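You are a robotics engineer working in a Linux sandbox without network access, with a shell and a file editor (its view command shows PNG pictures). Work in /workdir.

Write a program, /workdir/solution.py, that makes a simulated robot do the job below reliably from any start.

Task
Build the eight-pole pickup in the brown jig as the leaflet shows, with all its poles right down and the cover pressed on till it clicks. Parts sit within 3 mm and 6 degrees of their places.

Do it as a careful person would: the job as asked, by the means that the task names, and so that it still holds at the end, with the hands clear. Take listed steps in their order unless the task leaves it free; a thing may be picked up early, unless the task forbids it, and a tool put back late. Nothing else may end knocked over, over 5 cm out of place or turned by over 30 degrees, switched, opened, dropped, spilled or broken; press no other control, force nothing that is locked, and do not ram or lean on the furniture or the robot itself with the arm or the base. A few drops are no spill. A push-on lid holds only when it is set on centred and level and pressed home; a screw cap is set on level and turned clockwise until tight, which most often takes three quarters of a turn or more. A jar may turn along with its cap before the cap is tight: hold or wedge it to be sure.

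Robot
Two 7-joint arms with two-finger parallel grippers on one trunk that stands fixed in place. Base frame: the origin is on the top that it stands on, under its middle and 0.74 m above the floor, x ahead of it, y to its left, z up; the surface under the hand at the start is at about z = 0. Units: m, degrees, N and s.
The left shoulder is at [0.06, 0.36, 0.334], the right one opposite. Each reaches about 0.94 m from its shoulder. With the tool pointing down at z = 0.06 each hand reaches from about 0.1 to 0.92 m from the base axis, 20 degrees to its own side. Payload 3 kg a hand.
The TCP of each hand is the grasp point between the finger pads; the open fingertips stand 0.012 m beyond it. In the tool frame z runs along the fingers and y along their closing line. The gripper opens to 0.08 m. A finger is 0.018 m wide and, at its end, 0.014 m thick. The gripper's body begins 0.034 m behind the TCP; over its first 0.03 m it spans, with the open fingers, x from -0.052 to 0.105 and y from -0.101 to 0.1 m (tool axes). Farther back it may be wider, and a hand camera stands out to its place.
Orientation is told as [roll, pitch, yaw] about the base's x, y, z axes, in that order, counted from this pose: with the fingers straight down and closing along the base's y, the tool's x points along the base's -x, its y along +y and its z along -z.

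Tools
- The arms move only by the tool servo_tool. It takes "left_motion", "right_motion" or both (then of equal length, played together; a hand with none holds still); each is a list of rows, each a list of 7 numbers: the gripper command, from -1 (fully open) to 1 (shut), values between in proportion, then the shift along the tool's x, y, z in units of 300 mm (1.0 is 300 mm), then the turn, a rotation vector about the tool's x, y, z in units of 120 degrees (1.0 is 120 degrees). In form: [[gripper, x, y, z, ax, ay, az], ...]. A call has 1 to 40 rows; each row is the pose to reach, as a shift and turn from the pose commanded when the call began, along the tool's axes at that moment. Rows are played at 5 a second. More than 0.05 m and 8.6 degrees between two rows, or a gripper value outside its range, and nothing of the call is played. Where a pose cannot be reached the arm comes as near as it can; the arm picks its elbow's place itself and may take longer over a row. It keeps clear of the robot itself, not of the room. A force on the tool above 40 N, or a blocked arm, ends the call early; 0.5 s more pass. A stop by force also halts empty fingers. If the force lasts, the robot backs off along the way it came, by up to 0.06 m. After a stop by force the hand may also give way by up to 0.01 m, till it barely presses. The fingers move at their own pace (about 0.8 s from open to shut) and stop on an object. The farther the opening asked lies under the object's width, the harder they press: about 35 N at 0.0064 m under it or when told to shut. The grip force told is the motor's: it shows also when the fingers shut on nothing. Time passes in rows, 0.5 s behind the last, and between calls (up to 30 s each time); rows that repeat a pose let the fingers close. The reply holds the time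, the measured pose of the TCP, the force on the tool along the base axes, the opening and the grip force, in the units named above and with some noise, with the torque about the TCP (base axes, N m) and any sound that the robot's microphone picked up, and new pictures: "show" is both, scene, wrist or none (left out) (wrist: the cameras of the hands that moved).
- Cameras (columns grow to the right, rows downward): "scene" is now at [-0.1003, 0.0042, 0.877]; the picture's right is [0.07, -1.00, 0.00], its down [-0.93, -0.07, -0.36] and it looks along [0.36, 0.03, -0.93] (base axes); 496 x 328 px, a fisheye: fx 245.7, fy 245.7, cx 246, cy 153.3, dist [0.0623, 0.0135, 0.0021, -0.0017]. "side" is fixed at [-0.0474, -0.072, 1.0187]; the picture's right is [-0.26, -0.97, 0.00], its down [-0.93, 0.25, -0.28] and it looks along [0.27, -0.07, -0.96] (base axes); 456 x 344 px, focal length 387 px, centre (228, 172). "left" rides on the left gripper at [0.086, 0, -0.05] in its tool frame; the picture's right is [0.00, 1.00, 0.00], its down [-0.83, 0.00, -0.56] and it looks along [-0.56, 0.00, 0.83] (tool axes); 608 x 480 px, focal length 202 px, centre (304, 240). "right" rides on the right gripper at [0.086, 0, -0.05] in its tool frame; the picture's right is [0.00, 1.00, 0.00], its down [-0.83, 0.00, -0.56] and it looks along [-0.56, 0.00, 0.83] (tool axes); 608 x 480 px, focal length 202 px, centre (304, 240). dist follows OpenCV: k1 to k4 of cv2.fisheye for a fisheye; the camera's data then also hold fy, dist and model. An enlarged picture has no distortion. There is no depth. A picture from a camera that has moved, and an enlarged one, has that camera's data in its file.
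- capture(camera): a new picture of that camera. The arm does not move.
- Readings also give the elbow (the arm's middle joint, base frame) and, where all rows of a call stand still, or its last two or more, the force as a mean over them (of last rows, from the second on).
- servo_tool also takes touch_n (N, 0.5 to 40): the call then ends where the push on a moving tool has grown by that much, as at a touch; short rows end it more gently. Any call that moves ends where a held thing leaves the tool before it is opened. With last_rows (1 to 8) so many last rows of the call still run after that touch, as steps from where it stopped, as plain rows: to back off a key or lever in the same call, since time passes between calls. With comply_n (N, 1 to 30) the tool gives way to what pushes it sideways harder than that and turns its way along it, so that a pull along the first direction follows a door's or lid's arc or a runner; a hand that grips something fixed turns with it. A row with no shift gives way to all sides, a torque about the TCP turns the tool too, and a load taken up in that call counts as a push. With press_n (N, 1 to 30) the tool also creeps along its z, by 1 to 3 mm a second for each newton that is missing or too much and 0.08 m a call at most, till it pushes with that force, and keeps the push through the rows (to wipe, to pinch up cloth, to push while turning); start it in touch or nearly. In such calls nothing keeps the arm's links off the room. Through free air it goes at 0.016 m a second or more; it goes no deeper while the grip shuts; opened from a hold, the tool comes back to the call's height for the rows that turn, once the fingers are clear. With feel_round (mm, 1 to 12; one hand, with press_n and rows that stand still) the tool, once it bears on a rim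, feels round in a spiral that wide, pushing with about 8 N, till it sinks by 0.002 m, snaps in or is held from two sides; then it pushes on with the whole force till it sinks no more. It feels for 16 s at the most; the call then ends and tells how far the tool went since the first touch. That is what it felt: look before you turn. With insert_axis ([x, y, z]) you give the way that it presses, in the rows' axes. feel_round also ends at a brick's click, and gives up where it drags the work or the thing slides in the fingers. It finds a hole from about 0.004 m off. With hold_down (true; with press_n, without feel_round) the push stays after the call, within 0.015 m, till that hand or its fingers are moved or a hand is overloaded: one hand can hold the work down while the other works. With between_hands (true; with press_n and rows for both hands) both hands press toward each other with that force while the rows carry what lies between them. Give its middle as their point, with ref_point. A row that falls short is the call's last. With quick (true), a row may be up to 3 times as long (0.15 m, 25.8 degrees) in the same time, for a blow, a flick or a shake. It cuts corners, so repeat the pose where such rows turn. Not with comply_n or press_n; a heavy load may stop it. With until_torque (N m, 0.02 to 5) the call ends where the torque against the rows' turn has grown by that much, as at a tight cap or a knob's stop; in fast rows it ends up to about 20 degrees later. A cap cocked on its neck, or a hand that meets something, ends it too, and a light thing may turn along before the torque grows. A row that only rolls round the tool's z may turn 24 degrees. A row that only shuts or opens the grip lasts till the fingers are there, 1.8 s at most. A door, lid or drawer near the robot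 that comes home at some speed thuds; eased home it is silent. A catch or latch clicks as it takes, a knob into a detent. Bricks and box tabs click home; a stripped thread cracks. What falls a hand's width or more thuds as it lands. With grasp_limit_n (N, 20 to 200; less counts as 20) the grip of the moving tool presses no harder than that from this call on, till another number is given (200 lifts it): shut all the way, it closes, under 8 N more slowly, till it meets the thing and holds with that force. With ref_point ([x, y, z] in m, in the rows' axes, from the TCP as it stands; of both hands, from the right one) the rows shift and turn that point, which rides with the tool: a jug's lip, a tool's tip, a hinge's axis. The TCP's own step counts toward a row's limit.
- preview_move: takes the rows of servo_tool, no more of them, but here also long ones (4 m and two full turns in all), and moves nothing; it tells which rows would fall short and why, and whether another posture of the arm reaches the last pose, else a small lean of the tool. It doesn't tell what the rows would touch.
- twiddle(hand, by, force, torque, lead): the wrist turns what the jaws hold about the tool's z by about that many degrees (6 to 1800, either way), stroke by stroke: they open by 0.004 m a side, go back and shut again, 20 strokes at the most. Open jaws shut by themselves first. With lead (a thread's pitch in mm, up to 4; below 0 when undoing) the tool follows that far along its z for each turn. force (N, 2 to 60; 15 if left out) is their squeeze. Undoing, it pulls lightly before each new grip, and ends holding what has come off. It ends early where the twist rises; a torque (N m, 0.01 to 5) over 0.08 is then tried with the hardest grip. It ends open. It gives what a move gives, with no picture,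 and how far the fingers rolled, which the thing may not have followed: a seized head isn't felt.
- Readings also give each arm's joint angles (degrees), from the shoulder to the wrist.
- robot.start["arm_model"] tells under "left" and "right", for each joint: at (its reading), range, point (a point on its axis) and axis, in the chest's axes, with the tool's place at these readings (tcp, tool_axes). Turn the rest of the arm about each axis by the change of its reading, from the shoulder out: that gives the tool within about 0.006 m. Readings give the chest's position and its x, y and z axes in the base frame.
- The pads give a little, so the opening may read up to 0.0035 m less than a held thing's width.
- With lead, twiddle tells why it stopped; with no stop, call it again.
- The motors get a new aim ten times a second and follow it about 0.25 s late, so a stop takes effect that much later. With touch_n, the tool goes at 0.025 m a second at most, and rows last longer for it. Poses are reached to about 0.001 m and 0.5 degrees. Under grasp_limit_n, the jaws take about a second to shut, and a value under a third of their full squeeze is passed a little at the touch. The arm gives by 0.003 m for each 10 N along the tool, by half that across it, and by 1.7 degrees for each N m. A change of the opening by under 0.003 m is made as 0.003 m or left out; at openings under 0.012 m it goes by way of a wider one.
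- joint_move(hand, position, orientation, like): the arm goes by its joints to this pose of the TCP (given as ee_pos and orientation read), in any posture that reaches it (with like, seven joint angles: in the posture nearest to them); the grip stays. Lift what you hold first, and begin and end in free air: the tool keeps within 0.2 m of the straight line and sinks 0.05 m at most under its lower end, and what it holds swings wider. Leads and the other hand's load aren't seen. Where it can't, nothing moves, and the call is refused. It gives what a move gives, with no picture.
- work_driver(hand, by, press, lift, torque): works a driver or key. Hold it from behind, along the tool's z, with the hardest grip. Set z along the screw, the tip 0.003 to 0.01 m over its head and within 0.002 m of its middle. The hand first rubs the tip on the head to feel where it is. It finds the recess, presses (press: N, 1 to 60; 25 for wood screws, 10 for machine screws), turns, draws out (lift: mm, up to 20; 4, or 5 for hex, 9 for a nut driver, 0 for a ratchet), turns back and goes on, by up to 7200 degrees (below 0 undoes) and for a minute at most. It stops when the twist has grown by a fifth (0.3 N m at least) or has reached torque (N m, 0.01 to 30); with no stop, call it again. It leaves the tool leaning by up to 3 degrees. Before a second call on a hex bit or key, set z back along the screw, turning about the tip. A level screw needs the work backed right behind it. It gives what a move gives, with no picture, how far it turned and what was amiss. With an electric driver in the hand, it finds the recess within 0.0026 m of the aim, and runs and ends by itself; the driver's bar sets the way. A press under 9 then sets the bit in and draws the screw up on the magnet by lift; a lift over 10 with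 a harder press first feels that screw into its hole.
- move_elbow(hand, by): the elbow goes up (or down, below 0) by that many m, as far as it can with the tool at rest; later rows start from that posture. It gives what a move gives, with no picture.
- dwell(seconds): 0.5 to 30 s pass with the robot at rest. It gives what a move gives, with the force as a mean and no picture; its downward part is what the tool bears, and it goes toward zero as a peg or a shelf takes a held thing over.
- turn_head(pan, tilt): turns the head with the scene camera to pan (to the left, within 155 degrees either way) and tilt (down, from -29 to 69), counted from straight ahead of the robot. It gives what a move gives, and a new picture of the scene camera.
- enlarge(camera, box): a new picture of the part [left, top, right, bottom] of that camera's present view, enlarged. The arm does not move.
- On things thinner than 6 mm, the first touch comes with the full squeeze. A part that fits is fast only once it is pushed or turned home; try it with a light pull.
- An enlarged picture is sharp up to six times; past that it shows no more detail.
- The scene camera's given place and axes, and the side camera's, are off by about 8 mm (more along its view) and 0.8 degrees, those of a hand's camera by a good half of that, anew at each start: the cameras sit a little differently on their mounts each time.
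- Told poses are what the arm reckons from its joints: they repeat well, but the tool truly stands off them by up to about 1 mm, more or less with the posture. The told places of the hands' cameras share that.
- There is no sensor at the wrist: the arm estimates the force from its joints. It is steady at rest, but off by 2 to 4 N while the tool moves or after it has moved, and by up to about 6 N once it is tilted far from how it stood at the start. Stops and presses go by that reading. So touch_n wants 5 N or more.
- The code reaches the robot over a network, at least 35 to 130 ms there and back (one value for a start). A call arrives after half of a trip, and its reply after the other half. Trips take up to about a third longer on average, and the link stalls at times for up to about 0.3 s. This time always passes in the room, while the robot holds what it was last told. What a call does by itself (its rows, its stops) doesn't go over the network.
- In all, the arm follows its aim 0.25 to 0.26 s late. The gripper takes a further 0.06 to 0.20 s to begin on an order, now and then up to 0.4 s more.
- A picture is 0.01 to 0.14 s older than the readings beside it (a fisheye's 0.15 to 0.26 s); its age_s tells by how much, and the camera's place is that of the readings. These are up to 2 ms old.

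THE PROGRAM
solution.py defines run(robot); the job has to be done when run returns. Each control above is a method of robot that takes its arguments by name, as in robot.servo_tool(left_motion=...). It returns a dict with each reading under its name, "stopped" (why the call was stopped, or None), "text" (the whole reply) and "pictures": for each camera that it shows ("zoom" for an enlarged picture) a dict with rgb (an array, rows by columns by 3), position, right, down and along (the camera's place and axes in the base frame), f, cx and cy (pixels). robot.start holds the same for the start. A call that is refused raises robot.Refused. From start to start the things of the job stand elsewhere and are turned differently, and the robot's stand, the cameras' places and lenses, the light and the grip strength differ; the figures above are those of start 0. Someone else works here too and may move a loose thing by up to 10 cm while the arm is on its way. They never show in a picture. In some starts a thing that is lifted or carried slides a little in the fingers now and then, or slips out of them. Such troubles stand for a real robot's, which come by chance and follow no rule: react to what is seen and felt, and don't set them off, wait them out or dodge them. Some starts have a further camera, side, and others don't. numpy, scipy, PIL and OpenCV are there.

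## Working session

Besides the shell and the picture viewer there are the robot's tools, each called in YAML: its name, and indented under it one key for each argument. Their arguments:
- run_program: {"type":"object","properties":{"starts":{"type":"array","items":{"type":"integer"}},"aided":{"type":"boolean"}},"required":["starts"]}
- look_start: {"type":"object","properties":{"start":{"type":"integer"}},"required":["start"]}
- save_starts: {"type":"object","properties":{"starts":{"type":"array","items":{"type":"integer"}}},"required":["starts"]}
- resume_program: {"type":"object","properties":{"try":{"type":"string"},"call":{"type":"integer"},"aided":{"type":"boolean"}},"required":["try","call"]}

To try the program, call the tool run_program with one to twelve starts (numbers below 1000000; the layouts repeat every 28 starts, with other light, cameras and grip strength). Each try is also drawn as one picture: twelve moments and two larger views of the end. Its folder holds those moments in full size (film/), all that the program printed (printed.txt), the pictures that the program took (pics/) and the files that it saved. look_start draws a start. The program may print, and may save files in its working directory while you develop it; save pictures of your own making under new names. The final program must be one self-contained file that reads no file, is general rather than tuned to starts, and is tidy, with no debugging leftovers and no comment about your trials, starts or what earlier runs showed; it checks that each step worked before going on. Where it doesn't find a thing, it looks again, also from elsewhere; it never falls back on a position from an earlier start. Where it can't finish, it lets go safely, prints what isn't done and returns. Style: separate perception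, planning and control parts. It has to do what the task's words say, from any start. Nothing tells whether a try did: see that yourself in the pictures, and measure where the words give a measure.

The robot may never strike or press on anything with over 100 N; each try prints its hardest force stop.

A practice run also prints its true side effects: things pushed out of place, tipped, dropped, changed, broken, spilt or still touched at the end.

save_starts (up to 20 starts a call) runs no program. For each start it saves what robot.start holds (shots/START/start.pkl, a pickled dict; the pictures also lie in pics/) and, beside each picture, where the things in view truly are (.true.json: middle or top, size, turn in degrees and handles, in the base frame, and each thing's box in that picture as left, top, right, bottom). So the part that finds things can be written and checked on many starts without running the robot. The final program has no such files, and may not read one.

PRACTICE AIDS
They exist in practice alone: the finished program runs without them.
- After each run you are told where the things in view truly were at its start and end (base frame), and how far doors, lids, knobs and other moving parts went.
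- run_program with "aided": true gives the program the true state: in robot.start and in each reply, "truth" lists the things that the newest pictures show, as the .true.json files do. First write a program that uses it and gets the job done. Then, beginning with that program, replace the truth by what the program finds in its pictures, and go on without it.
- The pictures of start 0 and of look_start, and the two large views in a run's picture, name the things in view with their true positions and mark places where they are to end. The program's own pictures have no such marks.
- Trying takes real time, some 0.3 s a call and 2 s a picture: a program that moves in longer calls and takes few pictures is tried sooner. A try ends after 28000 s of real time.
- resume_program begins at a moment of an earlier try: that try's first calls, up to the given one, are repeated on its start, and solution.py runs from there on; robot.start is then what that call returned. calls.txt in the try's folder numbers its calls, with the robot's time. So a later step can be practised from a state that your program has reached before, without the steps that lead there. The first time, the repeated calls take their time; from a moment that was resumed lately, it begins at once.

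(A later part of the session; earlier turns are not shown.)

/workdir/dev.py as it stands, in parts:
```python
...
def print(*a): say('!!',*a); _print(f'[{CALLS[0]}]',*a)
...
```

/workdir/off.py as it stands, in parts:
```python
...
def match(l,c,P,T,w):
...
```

```bash
cd /workdir; cat src/70_control.py src/75_pilot.py; ./py show.py runs/031_start149 188 193
```

```text
# =============================================================================
# Control
# =============================================================================

GIVE_ACROSS = 0.15  # mm for each N


class Setback(Exception):
    """A step has not worked, and the job has to be planned anew."""


class Lost(Setback):
    """A thing is not where it was thought to be, and has to be looked for."""


class Arm:
    """One arm with its gripper and its camera."""

    def __init__(self, robot, hand):
        self.robot, self.hand = robot, hand
        self.linkage = Linkage(robot.start, hand)
        self.reply = robot.start
        self.aim, self.landings = self.pose, 10
        self.asked_opening, self.held_width = WIDE_OPEN, 0.0
        self.mount, self.calibrated = CAMERA_MOUNT, False
        self.heard_click = False

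    # ------------------------------------------------------------------------- readings

    def reading(self, name):
        return np.array(self.reply[f"{self.hand}_{name}"], float)

    @property
    def pose(self):
        rotation = Rotation.from_euler("xyz", self.reading("orientation"), degrees=True).as_matrix()
        return frame(rotation @ POINTING_DOWN, 1000 * self.reading("ee_pos"))

    @property
    def opening(self):
        return 1000 * float(self.reading("grip_width"))

    @property
    def joints(self):
        return self.reading("joint angles")

    @property
    def force(self):
        return self.reading("contact_force")

    # ------------------------------------------------------------------------- moving

    def rows(self, poses):
        grip = float(np.clip(1 - 2 * self.asked_opening / WIDE_OPEN, -1, 1))
        return [[grip, *map(float, motion_of(inverse(self.aim) @ pose) / np.repeat((300, 120), 3))] for pose in poses]

    def steps(self, path, stride, turn=7.5):
        poses = []
        for start, end in zip([self.aim, *path], path):
            distance, angle = gap_between(start, end)
            count = int(max(distance / stride, angle / turn)) + 1
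            poses += [blend(start, end, (k + 1) / count) for k in range(count)]
        return poses

    def shortfall(self, path):
        """What the robot says stands in the way of this path, or None."""
        reply = self.robot.preview_move(**{f"{self.hand}_motion": self.rows(self.steps(path, 150, 40))})
        return reply.get(f"{self.hand} hand would fall short")

    def follow(self, path, stride=40.0, rest=1, **options):
        """Plays the path and tells whether the tool got to its end."""
        poses = self.steps(path, stride)
        poses += poses[-1:] * rest
        for first in range(0, len(poses), 40):
            batch = poses[first:first + 40]
            distance, angle = gap_between(self.aim, batch[-1])
            self.reply = self.robot.servo_tool(**{f"{self.hand}_motion": self.rows(batch)}, **options)
            self.aim = batch[-1]
            self.heard_click |= "snap" in str(self.reply.get("heard"))
            pressed = "press_n" in options
            missed = np.any(np.array(gap_between(self.aim, self.pose)) > (6, 4)) and not pressed
            if self.reply["stopped"] or missed or pressed:
                self.aim, self.landings = self.pose, 0
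            elif distance + angle > 2 and self.force[2] < 5:
                self.landings += 1
                self.aim = blend(self.aim, self.pose, max(1 / self.landings, 0.1))
            self.check_hold()
            if self.reply["stopped"] or missed:
                return False
        return True

    def check_hold(self):
        if self.opening < self.held_width - 3:
            self.held_width = 0.0
            raise Lost("a part has slipped from the fingers")

    def set_opening(self, opening):
        self.asked_opening, self.held_width = opening, 0.0
        self.follow([self.aim], rest=5)

    def grasp(self):
        """Shuts the fingers and gives the width that they hold; every move checks it from then on."""
        self.set_opening(0.0)
        self.held_width = self.opening
        return self.opening

    def align(self, goal, tolerance, radius=0.0):
        """Comes down onto the goal until points so far from the tool are about that near to their places."""
        for attempt in range(8):
            self.follow([raised(goal, 4), goal], stride=8)
            error = np.linalg.norm(self.pose[:2, 3] - goal[:2, 3])
            twist = radius * np.radians(motion_of(self.pose @ inverse(goal))[5])
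            if np.hypot(error, twist) < tolerance * (1 + attempt / 10):
                return

    def lower(self, goal, touch=6.0, stride=4.0):
        """Goes down to the goal or to a touch that a second try confirms; gives the height that is left."""
        for _ in range(4):
            before = self.pose[2, 3]
            if self.follow([goal], stride, touch_n=touch) or self.pose[2, 3] - goal[2, 3] < 3 or before - self.pose[2, 3] < 1.5:
                break
        return self.pose[2, 3] - goal[2, 3]

    def press(self, force, path=(), **options):
        """Presses straight down, standing still or along a path."""
        self.follow(path or [self.aim], stride=3, rest=2 if path else 8, press_n=force,
                    insert_axis=(-self.aim[2, :3]).tolist(), **options)

    def press_straight(self, force):
        """Presses down, and makes up for the way in which the arm gives sideways under the load."""
        self.press(force, [shifted(self.aim, GIVE_ACROSS * self.force * (1, 1, 0))] * 6)

    def raise_elbow(self):
        self.reply = self.robot.move_elbow(hand=self.hand, by=0.3)
        self.aim, self.landings = self.pose, 0

    def jump(self, like, goal=None):
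        """Goes by the joints to this posture, or to the goal in the posture nearest to it."""
        goal = self.linkage.skeleton(like)[1][0] if goal is None else goal
        orientation = Rotation.from_matrix(goal[:3, :3] @ POINTING_DOWN).as_euler("xyz", degrees=True)
        try:
            self.reply = self.robot.joint_move(hand=self.hand, position=(goal[:3, 3] / 1000).tolist(),
                                               orientation=orientation.tolist(), like=list(map(float, like)))
        except self.robot.Refused:
            self.reply = {**self.reply, "stopped": None}
            return False
        arrived = not self.reply["stopped"] and gap_between(goal, self.pose)[0] < 3
        self.aim, self.landings = (goal, 10) if arrived else (self.pose, 0)
        self.check_hold()
        return arrived

    # ------------------------------------------------------------------------- looking

    def camera(self):
        """The view that the camera has now, without a picture."""
        picture = {"rgb": np.zeros((480, 608, 3), np.uint8), "f": 202.0, "cx": 304.0, "cy": 240.0}
        return self.view_of(picture)

    def view_of(self, picture):
        screens = [*(solid.placed(self.pose) for solid in hand_solids(self.opening)[:5]), *ROBOT_COLUMNS]
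        return View(picture, self.pose @ self.mount, screens, round(self.opening, 1))

    def enlarged(self, middle, zoom):
        half = np.array([304.0, 240.0]) / zoom
        middle = np.clip(middle, half, (608, 480) - half)
        box = np.r_[middle - half, middle + half].clip(0, (608, 480, 608, 480))
        return self.view_of(self.robot.enlarge(camera=self.hand, box=box.tolist())["pictures"]["zoom"])

    def overview(self):
        return self.view_of(self.robot.capture(camera=self.hand)["pictures"][self.hand])

    def mosaic(self, points, most_tiles):
        """Enlarged pictures that cover these points, joined into one view."""
        pixels, tile = self.camera().project(np.asarray(points, float)), np.array([152, 120])
        low, high = pixels.min(axis=0).clip(0), pixels.max(axis=0).clip(None, (608, 480))
        counts = np.ceil((high - low) / tile - 0.1).astype(int).clip(1, most_tiles)
        corner = np.clip((low + high - counts * tile) // 2, 0, (608, 480) - counts * tile)
        tiles = [[self.enlarged(corner + tile * (column + 0.5, row + 0.5), 4.0) for column in range(counts[0])]
                 for row in range(counts[1])]
        view = tiles[0][0]
        view.rgb = joined([[tile.rgb for tile in row] for row in tiles])
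        return view

    def look_at(self, points):
        """The closest view that holds all these points."""
        pixels = (self.camera().project(np.asarray(points, float)) + 0.5).clip(0, (608, 480))
        low, high = pixels.min(axis=0), pixels.max(axis=0)
        zoom = np.clip(np.min((608, 480) / np.maximum(high - low, 1.0)), 1.0, 6.0)
        return self.enlarged((low + high) / 2, zoom)

    def calibrate(self):
        """Finds how the camera sits on the hand, from the fingers at two openings."""
        self.mount, views = CAMERA_MOUNT, []
        for opening in (24.0, WIDE_OPEN):
            self.set_opening(opening)
            bounds = Solid.box((-18, 18), (-opening / 2 - 32, opening / 2 + 32), (-34, 18)).corners
            view = self.look_at(transform(self.pose, bounds))
            view.pose, view.screens = CAMERA_MOUNT, []
            views.append(view)
        fit = Fit(np.eye(4))
        for span in (16, 4, 2):
            fit = locate(Fingers(), fit.pose, views, (span, span, span, 0, 0, 0), (5, 5, 5, 0.6, 0.6, 0.6))
        self.mount = inverse(fit.pose) @ CAMERA_MOUNT
        self.calibrated = fit.support > 0.65
        return self.calibrated


HIGH_UP = 330.0
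READY = {"left": tool_pose(280, -100, HIGH_UP), "right": tool_pose(350, -500, HIGH_UP, 0, 15)}
PARKED = {"left": (-12, -29, 0, 134, 0, 74, -12), "right": (7, -44, -56, 121, -35, 88, 7)}


class Pilot:
    """Takes the hands from place to place; one works while the other is parked."""

    def __init__(self, arms, reach, bench):
        self.arms, self.reach, self.bench = arms, reach, bench
        self.working = None

    def engage(self, hand):
        """The arm of this hand, with the other one out of its way."""
        if hand != self.working:
            self.working = None
            for arm in self.arms.values():
                self.rise(arm)
            if not (self.park(self.arms[HANDS[hand == "left"]]) and self.hop(self.arms[hand], READY[hand])):
                raise Setback("the arms do not get out of each other's way")
            self.working = hand
        return self.arms[hand]

    def park(self, arm):
        """Puts an arm aside, with the housing of its shoulder turned away from the work."""
        posture = np.array(PARKED[arm.hand], float)
        return arm.jump(posture) or self.hop(arm, READY[arm.hand]) and arm.jump(posture)

    def hop(self, arm, goal):
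        """Goes from one pose above everything on the bench to another; False if that is out of reach."""
        posture = self.reach[arm.hand].best(goal)[1]
        return posture is not None and (arm.jump(posture, goal) or arm.follow([goal]))

    def rise(self, arm):
        """Gets the hand above everything on the bench."""
        if arm.pose[2, 3] < HIGH_UP - 5 and not (self.bench.jig and self.find_way(arm, READY[arm.hand], arm.joints)):
            arm.follow([raised(arm.aim, HIGH_UP + 30 - arm.aim[2, 3])], rest=0)

    def lift(self, arm, load=(), over=()):
        """Goes up to where the hand passes over the work; after a hard press the first try falls short."""
        goal = hovering(arm.aim, passing_height(self.bench, *over), load)
        return arm.follow([goal], stride=12) or not arm.reply["stopped"] and arm.follow([goal], stride=12)

    def can_reach(self, arm, tool, posture):
        """Asks the robot about a pose that leaves the arm little room."""
        reach = self.reach[arm.hand]
        if reach.spare(posture) < DOUBTFUL and any(
                "no clear posture" in (arm.shortfall([raised(tool, height)]) or "") for height in (0, HEADROOM)):
            reach.refuse(tool, posture)
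            return False
        return True

    def travel(self, arm, tool, posture, load=(), over=()):
        """Goes to hover over this pose, in a posture from which the hand can go down to it and up again."""
        goal = hovering(tool, passing_height(self.bench, *over), load)
        if not self.find_way(arm, goal, posture, [tool, raised(tool, HEADROOM)], load):
            self.reach[arm.hand].refuse(tool, posture)
            raise Setback(f"the {arm.hand} arm finds no way to {tool[:3, 3].round()}")

    def find_way(self, arm, goal, posture, onward=(), load=()):
        """Goes straight if the arm can, and else rearranges it on the way."""
        room, reach = Room(self.bench), self.reach[arm.hand]
        opening = arm.opening if load else max(arm.opening, arm.asked_opening)
        turn, posture = reach.plain_turn(goal, arm.joints), reach.near(goal, posture)
        if turn is not None and self.go_straight(arm, room, goal, turn, onward, opening, load):
            if abs(arm.joints[4] - posture[4]) > 45:
                arm.raise_elbow()
            return True
        for skipped in range(3 if posture is not None else 0):
            routes = joint_routes(room, reach, arm.joints, posture, opening, load)
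            route = next(itertools.islice(routes, 2 * skipped, None), None)
            if route is None or all(arm.jump(joints) for joints in route):
                break
            self.check_unhindered(arm)
        return self.go_straight(arm, room, goal, 0, onward, opening, load)

    def go_straight(self, arm, room, goal, turn, onward, opening, load):
        for path in itertools.islice(servo_routes(room, arm.aim, goal, turn, opening, load), 2):
            if not arm.shortfall([*path, *onward]):
                arrived = arm.follow(path)
                self.check_unhindered(arm)
                return arrived
        return False

    @staticmethod
    def check_unhindered(arm):
        if arm.reply["stopped"]:
            raise Lost(f"the {arm.hand} arm was stopped on its way")
```

View /workdir/v/a.png

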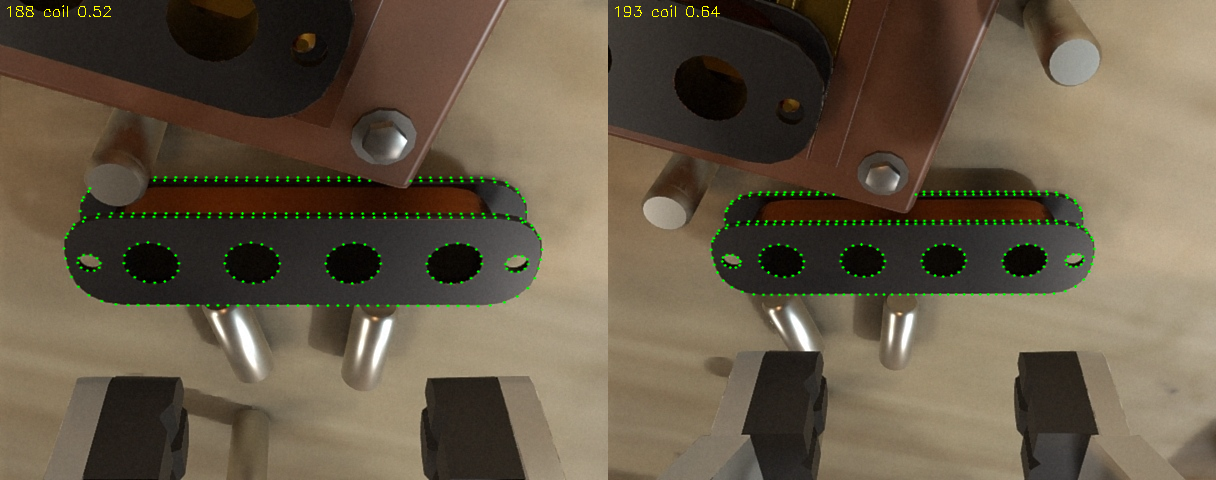

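```bash
cd /workdir; cat src/20_parts.py; ls runs/031_start149 | head -20; cat runs/031_start149/printed.txt | head -30
```

```text
# ----------------------------------------------------------------------------- the things of the job
# Each shape has its origin in the middle of its foot, x along its length and z up.

JIG_TOP = 14.0
HOLE_PLACES = (-28.5, -9.5, 9.5, 28.5)
ROW_PLACES = (-11.8, 11.8)


def jig_shape():
    shape = Shape("jig", (138, 79, 18))
    shape.add_block(rectangle(68.8, 39.5), 0, JIG_TOP, edges=())
    shape.add_loop(rectangle(68.8, 39.5), JIG_TOP - 0.3)
    for side in (-1, 1):
        shape.add_block(rectangle(2.83, 30.07, side * 48.85), JIG_TOP, 16.85, edges=("top", "foot"))
    for sx, sy in CORNERS:
        shape.add_block(rectangle(14.92, 2.76, sx * 31.1, sy * 27.31), JIG_TOP, 16.85, edges=("top", "foot"))
        shape.add_block(ring(3.2, sx * 61.1, sy * 30.0, 8), JIG_TOP, 18.0, edges=())
        shape.add_circle(5.17, sx * 61.1, sy * 30.0, 15.15)
    return shape


def baseplate_shape():
    shape = Shape("baseplate", (89.6, 46.6, 18))
    shape.add_block(rectangle(44.75, 23.35), 0, 2.2, edges=("top", "foot"))
    for side in (-1, 1):
        shape.add_block(rectangle(44.8, 2.52, 0, side * 20.75), 2.2, 8.0, edges=("top", "sides"))
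        shape.add_block(rectangle(1.35, 5.8, side * 35.3), 2.2, 6.9)
    for sx, sy in CORNERS:
        shape.add_rod(1.5, sx * 40.25, sy * 11.8, 2.2, 15.0)
        shape.add_block(rectangle(1.93, 1.08, sx * 19.0, sy * 7.8), 2.2, 6.05)
    return shape


def magnet_shape():
    shape = Shape("magnet", (65.6, 11.8, 6), spacing=1.5)
    shape.add_block(rectangle(32.75, 5.87), 0, 5.95, edges=("top", "foot", "sides"))
    return shape


def coil_shape():
    shape = Shape("coil", (89, 22.5, 12))
    flange = rectangle(44.5, 11.25, radius=9.0)
    shape.add_block(flange, 0, 1.05, edges=("top", "foot"))
    shape.add_block(flange, 10.95, 12.0, edges=("top", "foot"))
    shape.add_block(rectangle(37, 10.3, radius=9.0, pieces=3), 1.05, 10.95, edges=())
    for x in HOLE_PLACES:
        shape.add_circle(5.17, x, 0, 12.0)
    for side in (-1, 1):
        shape.add_circle(2.12, side * 40.27, 0, 12.0, count=10)
    shape.hull = Solid.prism(rectangle(44.5, 11.25, radius=9.0, pieces=2), 0, 12)
    return shape


@functools.lru_cache(maxsize=None)
def coil_face(filled):
    """The top of a built coil, with the heads of the poles in these holes."""
    shape = Shape("coil", COIL.size, spacing=3.0)
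    shape.add_loop(rectangle(44.5, 11.25, radius=9.0), 12.0)
    for x in HOLE_PLACES:
        if x in filled:
            shape.add_circle(3.98, x, 0, 18.2, count=14)
        else:
            shape.add_circle(5.17, x, 0, 12.0, count=40)
    for side in (-1, 1):
        shape.add_circle(2.12, side * 40.27, 0, 12.0, count=20)
    return shape


def pole_head():
    """What shows of a pole in its seat."""
    shape = Shape("pole", (9.5, 9.5, 24), spacing=0.8)
    shape.add_rod(4.75, 0, 0, 19.0, 22.8)
    shape.add_circle(3.98, 0, 0, 24.0, count=36)
    return shape


def pole_shape():
    shape = Shape("pole", (9.5, 9.5, 24), spacing=2.4)
    shape.add_rod(4.75, 0, 0, 1.2, 22.8)
    shape.add_circle(3.98, 0, 0, 24.0, count=40)
    shape.add_circle(4.75, 0, 0, 1.2, count=36)
    shape.hull = Solid.prism(ring(4.75, pieces=12), 0, 24)
    return shape


def fallen_pole_shape():
    """What shows of a pole that lies or leans."""
    shape = Shape("pole", (9.5, 9.5, 24), spacing=1.0)
    shape.add_rod(4.75, 0, 0, 1.2, 22.8)
    shape.hull = POLE.hull
    shape.solids = [Solid([(*point, z) for radius, z in ((3.98, 0), (4.75, 1.2), (4.75, 22.8), (3.98, 24))
                           for point in ring(radius)])]
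    for z in (0.0, 24.0):
        shape.add_circle(3.98, 0, 0, z, count=30)
    return shape


def pole_end():
    shape = Shape("pole", (9.5, 9.5, 24))
    shape.add_circle(3.98, 0, 0, 24.0, count=40)
    return shape


def cover_shape():
    shape = Shape("cover", (94.6, 51.4, 16))
    shape.add_block(rectangle(47.3, 25.65, radius=3.2, pieces=2), 0, 15.5, edges=("foot",))
    shape.add_loop(rectangle(46.75, 25.2, radius=2.6, pieces=2), 16.0)
    for x, y in itertools.product(HOLE_PLACES, ROW_PLACES):
        shape.add_circle(5.7, x, y, 16.0)
    return shape


def rack_shape():
    shape = Shape("rack", (130, 61.6, 10))
    shape.add_block(rectangle(64.9, 30.8), 0, 10.0, edges=("top", "foot"))
    for x, y in itertools.product((-48, -16, 16, 48), (-16, 16)):
        shape.add_circle(5.4, x, y, 10.0)
    return shape


def box_shape(length, width, height):
    shape = Shape("box", (length, width, height))
    shape.add_block(rectangle(length / 2, width / 2), 0, height, edges=("top", "foot", "sides"))
    return shape


def leaflet_shape():
    """A card that stands like a tent, with its printed face towards -x."""
    shape = Shape("leaflet", (193, 420, 265), spacing=12.0)
    shape.hull = Solid([(x, y, z) for y in (-210, 210) for x, z in ((-96.5, 0), (0, 265), (96.5, 0))])
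    shape.solids.append(shape.hull)
    shape.add_line((-96.5, -210, 0), (-96.5, 210, 0))
    for y in (-210, 210):
        shape.add_line((-96.5, y, 0), (0, y, 265))
    return shape


JIG, BASEPLATE, MAGNET = jig_shape(), baseplate_shape(), magnet_shape()
COIL, POLE, COVER = coil_shape(), pole_shape(), cover_shape()
POLE_HEAD, POLE_END, FALLEN_POLE = pole_head(), pole_end(), fallen_pole_shape()
RACK, LEAFLET = rack_shape(), leaflet_shape()
BOXES = (box_shape(90, 52, 36), box_shape(100, 50, 34))

PARTS = ((BASEPLATE, 1), (MAGNET, 1), (COIL, 2), (POLE, 8), (COVER, 1))
LYING_POLE = POLE.resting(ry=90)


# ----------------------------------------------------------------------------- the hand, in the tool frame

WIDE_OPEN = 80.0
FINGERTIP = 12.0
CAMERA_MOUNT = frame(np.array([[0, 1, 0], unit([-0.8265, 0, -0.563]), unit([-0.563, 0, 0.8265])]).T, (86, 0, -50))

# Edges of one finger that face the camera; y counts from the face of its pad.
FINGER_EDGES = (((8.84, 9.40, 9.61), (9.10, 9.33, -5.62)), ((8.69, 14.30, 9.47), (8.87, 14.35, -5.80)),
                ((8.13, 0.19, 10.17), (8.17, 9.20, 10.33)), ((10.51, 7.95, -5.97), (-8.69, 7.97, -5.95)),
                ((-8.84, 0.44, -5.28), (-8.71, 8.18, -5.56)), ((9.30, 15.85, -6.64), (10.36, 25.65, -23.13)),
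                ((-8.79, 7.87, -5.79), (-9.92, 15.38, -18.81)), ((10.47, 25.14, -23.26), (10.44, 25.21, -35.26)))

FINGER_SOLIDS = (
    Solid.box((-9, 9), (0, 14.4), (-6, FINGERTIP - 0.5)),
    Solid([(sx * x, y, z) for sx in (-1, 1) for x, y, z in
           ((9.5, 8, -6), (9.5, 15.9, -6), (10.5, 25.7, -23), (10.5, 25.7, -35), (10.5, 12, -35))]))

BODY_SOLIDS = (
    Solid([(sx * x, sy * y, z) for sx, sy in CORNERS for x, y, z in ((20, 102, -34), (31, 104, -90), (31, 104, -112))]),
    Solid([(x, sy * 20, z) for sy in (-1, 1) for x, z in ((70, -42), (106, -46), (112, -85), (20, -112), (20, -80))]),
    Solid.box((-55, -15), (-20, 20), (-82, -42)),
    Solid.prism(ring(46, pieces=8), -262, -112),
    Solid.prism(ring(88, pieces=8), -157, -118))

TRUNK = Solid.prism(ring(50), 0, 340)
ROBOT_COLUMNS = [TRUNK, *(Solid.prism(ring(88, 60, y), 0, 340) for y in (-360, 360))]


@functools.lru_cache(maxsize=64)
def finger_solids(opening):
    return [solid.placed(motion(y=side * opening / 2, rz=90 - 90 * side))
            for side in (-1, 1) for solid in FINGER_SOLIDS]


def hand_solids(opening):
    return [*finger_solids(opening), *BODY_SOLIDS]


class Fingers:
    """The edges of both fingers, at the opening that each view was taken with."""

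    @staticmethod
    @functools.lru_cache(maxsize=8)
    def at(opening):
        shape = Shape("fingers", (18, opening + 50, 45), spacing=0.8)
        for side, edge in itertools.product((-1, 1), np.array(FINGER_EDGES)):
            start, end = (edge + (0, opening / 2, 0)) * (1, side, 1)
            shape.add_line(start + 0.08 * (end - start), end + 0.08 * (start - end))
        return shape

    def as_in(self, view):
        return self.at(view.opening)
calls.txt
film
film.png
log.pkl
pics
printed.txt
solution.py
trace.txt
[100] DROP 2 [ 315. -216.   63.  -90.   10.   -0.]
[105] Setback: a part has slipped from the fingers.
[207] DROP 3 [ 337. -216.   54.  -90.    1.   -0.]
[212] Setback: a part has slipped from the fingers.
[402] Setback: the pole has to be taken in another way.
[553] The pickup is built.
real 1099 calls 555
```

View /workdir/runs/031_start149/film.png

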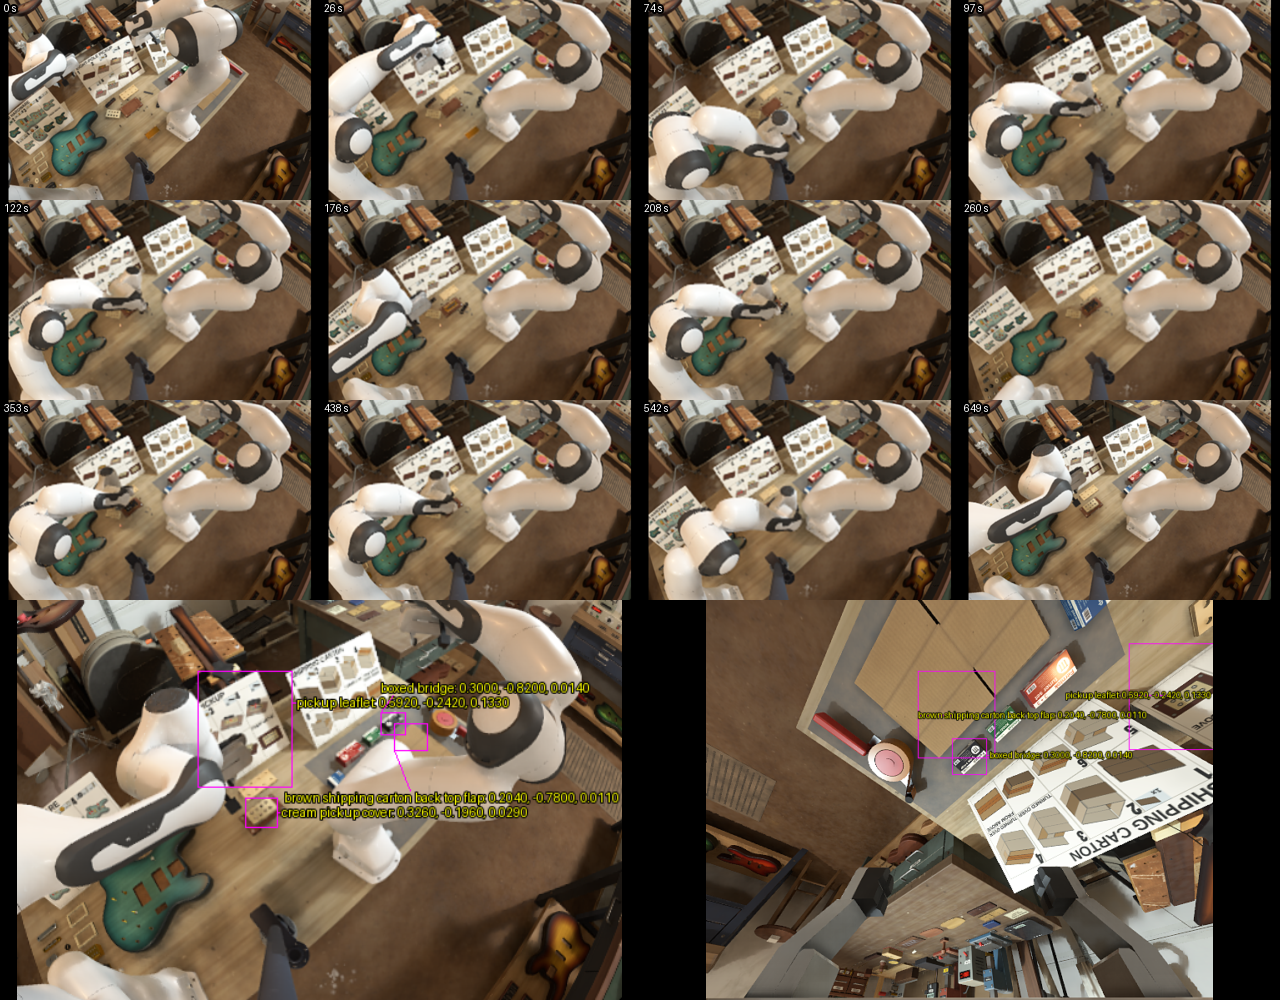

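```bash
cd /workdir; grep -n "sighting coil\|MOVE coil\|DROP" runs/031_start149/trace.txt | cut -c1-220 | head -30; ./py show.py runs/031_start149 196 188p
```

```text
66:[88] MOVE coil ('left', 'coil', 'seat', 5.5, '[ 241. -376.   20.  -59.   10.    0.]', np.float64(33.5), '[ 314. -216.   49.  -90.   10.   -0.]')
69:[93]   sighting coil sup 0.69 n 284 moved [-0.    0.21  0.49  0.    0.    0.15] f 619
75:[100] !! DROP 2 [ 315. -216.   63.  -90.   10.   -0.]
92:[158] MOVE coil ('left', 'coil', 'drag', 3.2, '[ 456. -108.   26.  -13.  -12.    0.]', 36.0, '[ 441. -103.   26.   37.  -12.    0.]')
95:[161]   sighting coil sup 0.60 n 321 moved [ 0.21 -0.52 -0.26 -0.    0.    0.14] f 653
100:[166]   sighting coil sup 0.61 n 317 moved [1.35 4.88 0.03 0.   0.   1.86] f 531
101:[166] MOVE coil ('left', 'coil', 'seat', 0.6, '[ 427. -103.   19.  -41.   -0.   -0.]', np.float64(33.5), '[ 314. -186.   47.  -90.   -0.   -0.]')
104:[169]   sighting coil sup 0.61 n 276 moved [-0.2  -0.61  0.28 -0.   -0.    0.04] f 740
125:[185] MOVE coil ('left', 'coil', 'drag', 0.0, '[ 262. -254.   24. -161.   -0.    0.]', 36.0, '[ 274. -275.   24. -161.   -0.    0.]')
128:[188]   sighting coil sup 0.52 n 297 moved [ 0.22  0.05  0.08 -0.    0.   -0.15] f 692
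133:[193]   sighting coil sup 0.64 n 294 moved [ 2.49  0.22  0.04 -0.   -0.   -0.11] f 557
134:[193] MOVE coil ('left', 'coil', 'seat', 1.5, '[ 277. -287.   19.  -71.   -0.    0.]', np.float64(33.5), '[ 338. -216.   48.  -90.   -0.   -0.]')
137:[196]   sighting coil sup 0.70 n 288 moved [-0.    0.33  0.25  0.    0.    0.18] f 607
149:[207] !! DROP 3 [ 337. -216.   54.  -90.    1.   -0.]
184:[284]   sighting coil sup 0.57 n 157 moved [ 1.88  0.5   0.23  0.    0.   -0.15] f 898
192:[290]   sighting coil sup 0.46 n 121 moved [-0.43 -0.13  0.36  0.   -0.    0.08] f 1212
208:[303]   sighting coil sup 0.52 n 239 moved [-0.53 -0.47  0.19  0.    0.    0.07] f 833
217:[310]   sighting coil sup 0.53 n 141 moved [ 0.13 -0.4   0.58  0.   -0.    0.26] f 1211
233:[323]   sighting coil sup 0.56 n 181 moved [-0.19 -0.5   0.21  0.   -0.   -0.26] f 815
243:[331]   sighting coil sup 0.51 n 131 moved [-0.51 -0.33  0.72 -0.   -0.    0.03] f 1141
259:[344]   sighting coil sup 0.58 n 130 moved [-0.95 -0.67  0.92 -0.   -0.    0.02] f 801
269:[352]   sighting coil sup 0.48 n 108 moved [-0.   -0.16  0.17  0.   -0.   -0.09] f 1146
286:[368]   sighting coil sup 0.60 n 132 moved [ 0.3   0.8  -0.08  0.   -0.   -0.29] f 816
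294:[374]   sighting coil sup 0.61 n 150 moved [-0.73 -0.04  0.38 -0.   -0.   -0.28] f 1212
309:[386]   sighting coil sup 0.62 n 95 moved [ 0.18 -0.08  0.06  0.   -0.    0.08] f 864
321:[396]   sighting coil sup 0.53 n 142 moved [-0.58  0.15  0.55  0.   -0.   -0.04] f 1211
388:[458]   sighting coil sup 0.60 n 114 moved [-0.73 -0.96  0.06  0.   -0.   -0.41] f 826
397:[465]   sighting coil sup 0.58 n 129 moved [ 0.91  0.29 -0.32  0.   -0.    0.01] f 1212
453:[518]   sighting coil sup 0.65 n 108 moved [-0.4   0.01 -0.38 -0.    0.    0.01] f 833
464:[527]   sighting coil sup 0.50 n 97 moved [ 1.15 -0.15 -0.55  0.    0.    0.11] f 1211
```

View /workdir/v/a.png

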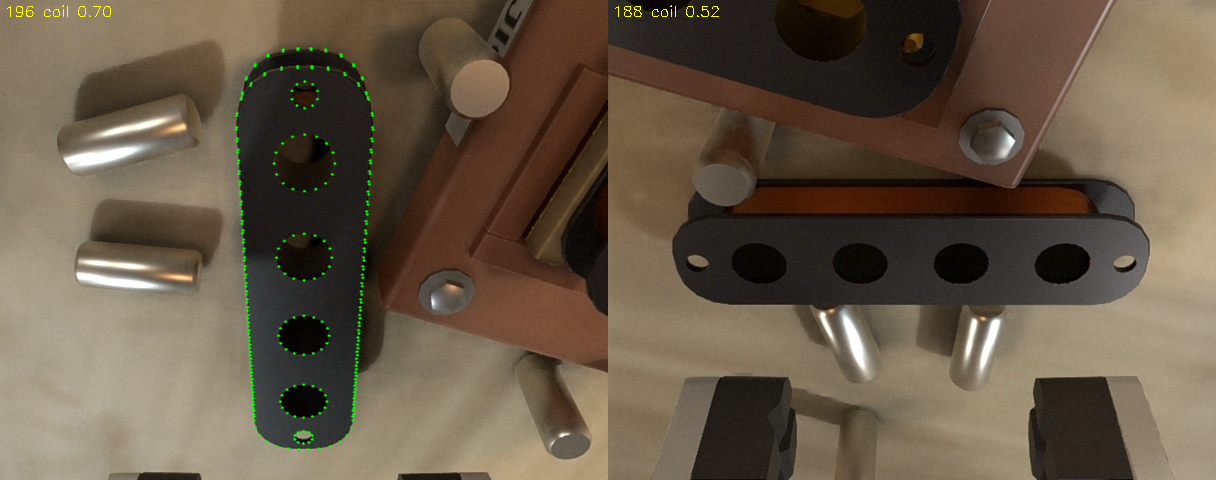

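```bash
cd /workdir; cat > q8.py <<'E'
import re,glob,collections
import numpy as np
d=collections.defaultdict(list)
for f in sorted(glob.glob('runs/02[5-9]*/trace.txt')+glob.glob('runs/03*/trace.txt')):
    for l in open(f):
        m=re.match(r'\[(\d+)\]\s+sighting (\w+) sup ([\d.]+) n (\d+) moved \[(.*?)\]',l)
        if m: d[m[2]].append((float(m[3]),f.split('/')[1],m[1],m[4],' '.join(m[5].split())))
for k,v in d.items():
    s=np.array([x[0] for x in v])
    print(k,len(s),np.histogram(s,[0,.05,.1,.15,.2,.25,.3,.35,.4,.5,1.01])[0])
    for x in sorted(v):
        if 0.1<x[0]<0.33: print('   ',x)
E
python3 q8.py
```

```text
baseplate 475 [  1   3   0   1   0   0   0   0   5 465]
    (0.15, '026_start57', '51', '373', '-3.99 -4.3 -0.18 -0. -0. -3.06')
jig 1688 [   0    0    0    0    0    1   17   52  318 1300]
    (0.29, '031_start141', '424', '376', '0.19 0.2 -0.3 0. -0. -0.12')
    (0.3, '031_start141', '324', '370', '0.24 0.22 0.44 -0. -0. 0.19')
    (0.31, '025_start53', '256', '383', '-0.27 -0.37 -0.03 -0. -0. -0.28')
    (0.31, '025_start53', '269', '382', '-0.13 0.01 -0.1 -0. -0. -0.04')
    (0.31, '026_start56', '284', '382', '-0.18 0.12 -0.23 0. 0. -0.09')
    (0.31, '031_start141', '406', '383', '-0.31 -0.15 -0.09 -0. -0. 0.08')
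    (0.32, '026_start56', '278', '382', '0.08 0.06 -0.14 -0. -0. -0.26')
    (0.32, '027_start63', '715', '390', '0.54 0.07 0.5 0. -0. -0.01')
    (0.32, '031_start141', '419', '383', '-0.04 -0.23 -0.21 -0. -0. 0.04')
magnet 97 [ 1  1  0  0  0  0  1  2  6 86]
    (0.3, '029_start106', '75', '128', '0.28 -0.24 -0.19 0. -0. 0.05')
coil 1220 [  1   2   2   4   0  12  51  94 306 748]
    (0.13, '030_start122', '179', '314', '6.44 -1.84 0.37 0. -0. 11.87')
    (0.14, '025_start30', '128', '317', '9.23 9.84 0.32 -0. -0. -21.74')
    (0.16, '026_start57', '307', '95', '-0.71 0.77 -0.34 -0. -0. 0.45')
    (0.17, '027_start63', '523', '109', '-1.94 1.06 -1.05 -0. 0. -0.9')
    (0.17, '029_start105', '142', '320', '-1.95 3.4 0.57 -0. 0. 10.7')
    (0.19, '027_start63', '532', '112', '-2.28 -0.83 0.27 0. 0. -0.86')
    (0.25, '026_start57', '386', '79', '-0.15 -0.14 0.78 -0. -0. -0.74')
    (0.25, '030_start133', '330', '101', '-0.26 0.08 0.24 0. -0. -0.25')
    (0.26, '031_start141', '587', '120', '-0.48 -0.23 0.72 -0. -0. 0.36')
    (0.26, '031_start142', '275', '142', '-0.04 1.49 0.37 -0. -0. -0.11')
    (0.27, '025_start30', '350', '98', '0.37 -0.08 0.56 -0. -0. 0.52')
    (0.27, '031_start141', '407', '225', '-0.34 0.27 0.29 0. 0. -0.2')
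    (0.27, '031_start142', '295', '121', '-0.12 -0.23 0.12 -0. -0. 0.19')
    (0.28, '025_start42', '386', '100', '0.27 0.46 0.27 -0. -0. -0.3')
    (0.28, '026_start41', '217', '97', '-0.44 -0.32 0.56 -0. 0. 0.06')
    (0.28, '026_start57', '356', '103', '0.32 -0.22 0.03 0. 0. -0.01')
    (0.28, '031_start141', '547', '120', '0.25 -0.25 0.35 -0. -0. 0.24')
    (0.29, '027_start58', '847', '92', '-0.02 -0.17 -0.09 0. -0. -0.03')
    (0.3, '026_start56', '328', '80', '0.18 0.29 0.23 0. -0. -0.44')
    (0.3, '027_start63', '513', '182', '-1.36 0.12 0.11 0. -0. -0.')
    (0.3, '027_start63', '681', '83', '0.02 0.32 0.02 0. 0. -0.05')
    (0.3, '027_start67', '403', '154', '1.07 -1.08 -0.07 0. 0. 0.14')
    (0.3, '029_start111', '231', '114', '-0.76 -0.11 -0.86 0. 0. 0.07')
    (0.3, '030_start113', '229', '98', '0.51 0.07 0.67 0. -0. 0.08')
    (0.3, '031_start143', '346', '96', '0.47 -0.63 -0.07 -0. 0. 0.46')
    (0.3, '031_start147', '410', '74', '-0.1 0.47 0.58 0. -0. -0.49')
    (0.31, '025_start30', '327', '81', '0.07 -0.21 0.47 -0. -0. -0.12')
    (0.31, '025_start30', '411', '68', '0.09 -0.03 -0.16 -0. -0. -0.1')
    (0.31, '026_start47', '401', '106', '0.15 0.36 0.21 0. 0. -0.09')
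    (0.31, '026_start51', '250', '124', '-0. -0.4 0.39 0. -0. 0.85')
    (0.31, '026_start56', '197', '135', '0.54 -0.4 -0.23 -0. 0. 0.09')
    (0.31, '027_start58', '742', '80', '0.14 -0.2 -0.42 0. 0. 0.2')
    (0.31, '027_start65', '822', '320', '-0.11 0.27 0.61 0.01 0.12 0.02')
    (0.32, '025_start53', '155', '94', '-0.39 0.82 0.13 0. -0. -0.01')
    (0.32, '026_start40', '275', '88', '-0. -0.13 -0.78 0. -0. -0.01')
    (0.32, '026_start41', '238', '150', '-0.16 -0.21 0.37 0. -0. 0.08')
    (0.32, '026_start57', '340', '134', '0.25 0.52 0.19 -0. -0. -0.54')
    (0.32, '027_start58', '764', '82', '0.49 -0.07 -0.02 0. -0. -0.54')
    (0.32, '027_start58', '855', '85', '-0.19 -0.4 0.68 -0. -0. -0.19')
    (0.32, '029_start105', '292', '116', '0.3 -0.22 0.53 -0. 0. 0.25')
    (0.32, '029_start107', '236', '209', '-0.47 -1.03 0.26 0. 0. -0.61')
    (0.32, '029_start111', '254', '96', '0.34 -0.07 -0.22 -0. 0. -0.08')
    (0.32, '030_start133', '273', '79', '-0.02 0.04 -0.24 0. -0. -0.21')
    (0.32, '031_start141', '593', '114', '0.38 -0.52 0.66 -0. -0. 1.18')
    (0.32, '031_start143', '364', '134', '-0.26 0.38 -0.32 0. -0. -0.11')
    (0.32, '031_start147', '351', '99', '0.49 -0.05 0.14 -0. 0. -0.19')
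pole 623 [  1   0   1   0   1   1   3  12  27 577]
    (0.14, '027_start66', '591', '89', '-0.01 3.49 -2.07 -4.15 -0. -0.')
    (0.2, '029_start106', '323', '86', '-0.09 0.26 -0.48 8.39 -0. 0.')
    (0.25, '025_start50', '350', '87', '0. 4.58 -0.4 14.74 -0. -0.')
    (0.3, '027_start67', '320', '79', '-0.55 0.46 -0.06 0. 0. 0.')
    (0.31, '026_start47', '478', '79', '0. -1.59 1.41 3.66 -0. 0.')
cover 236 [  1   2   0   0   0   0   0   0   0 233]
box 8 [0 0 0 0 0 0 0 0 0 8]
rack 8 [0 0 0 0 0 0 0 0 0 8]
```

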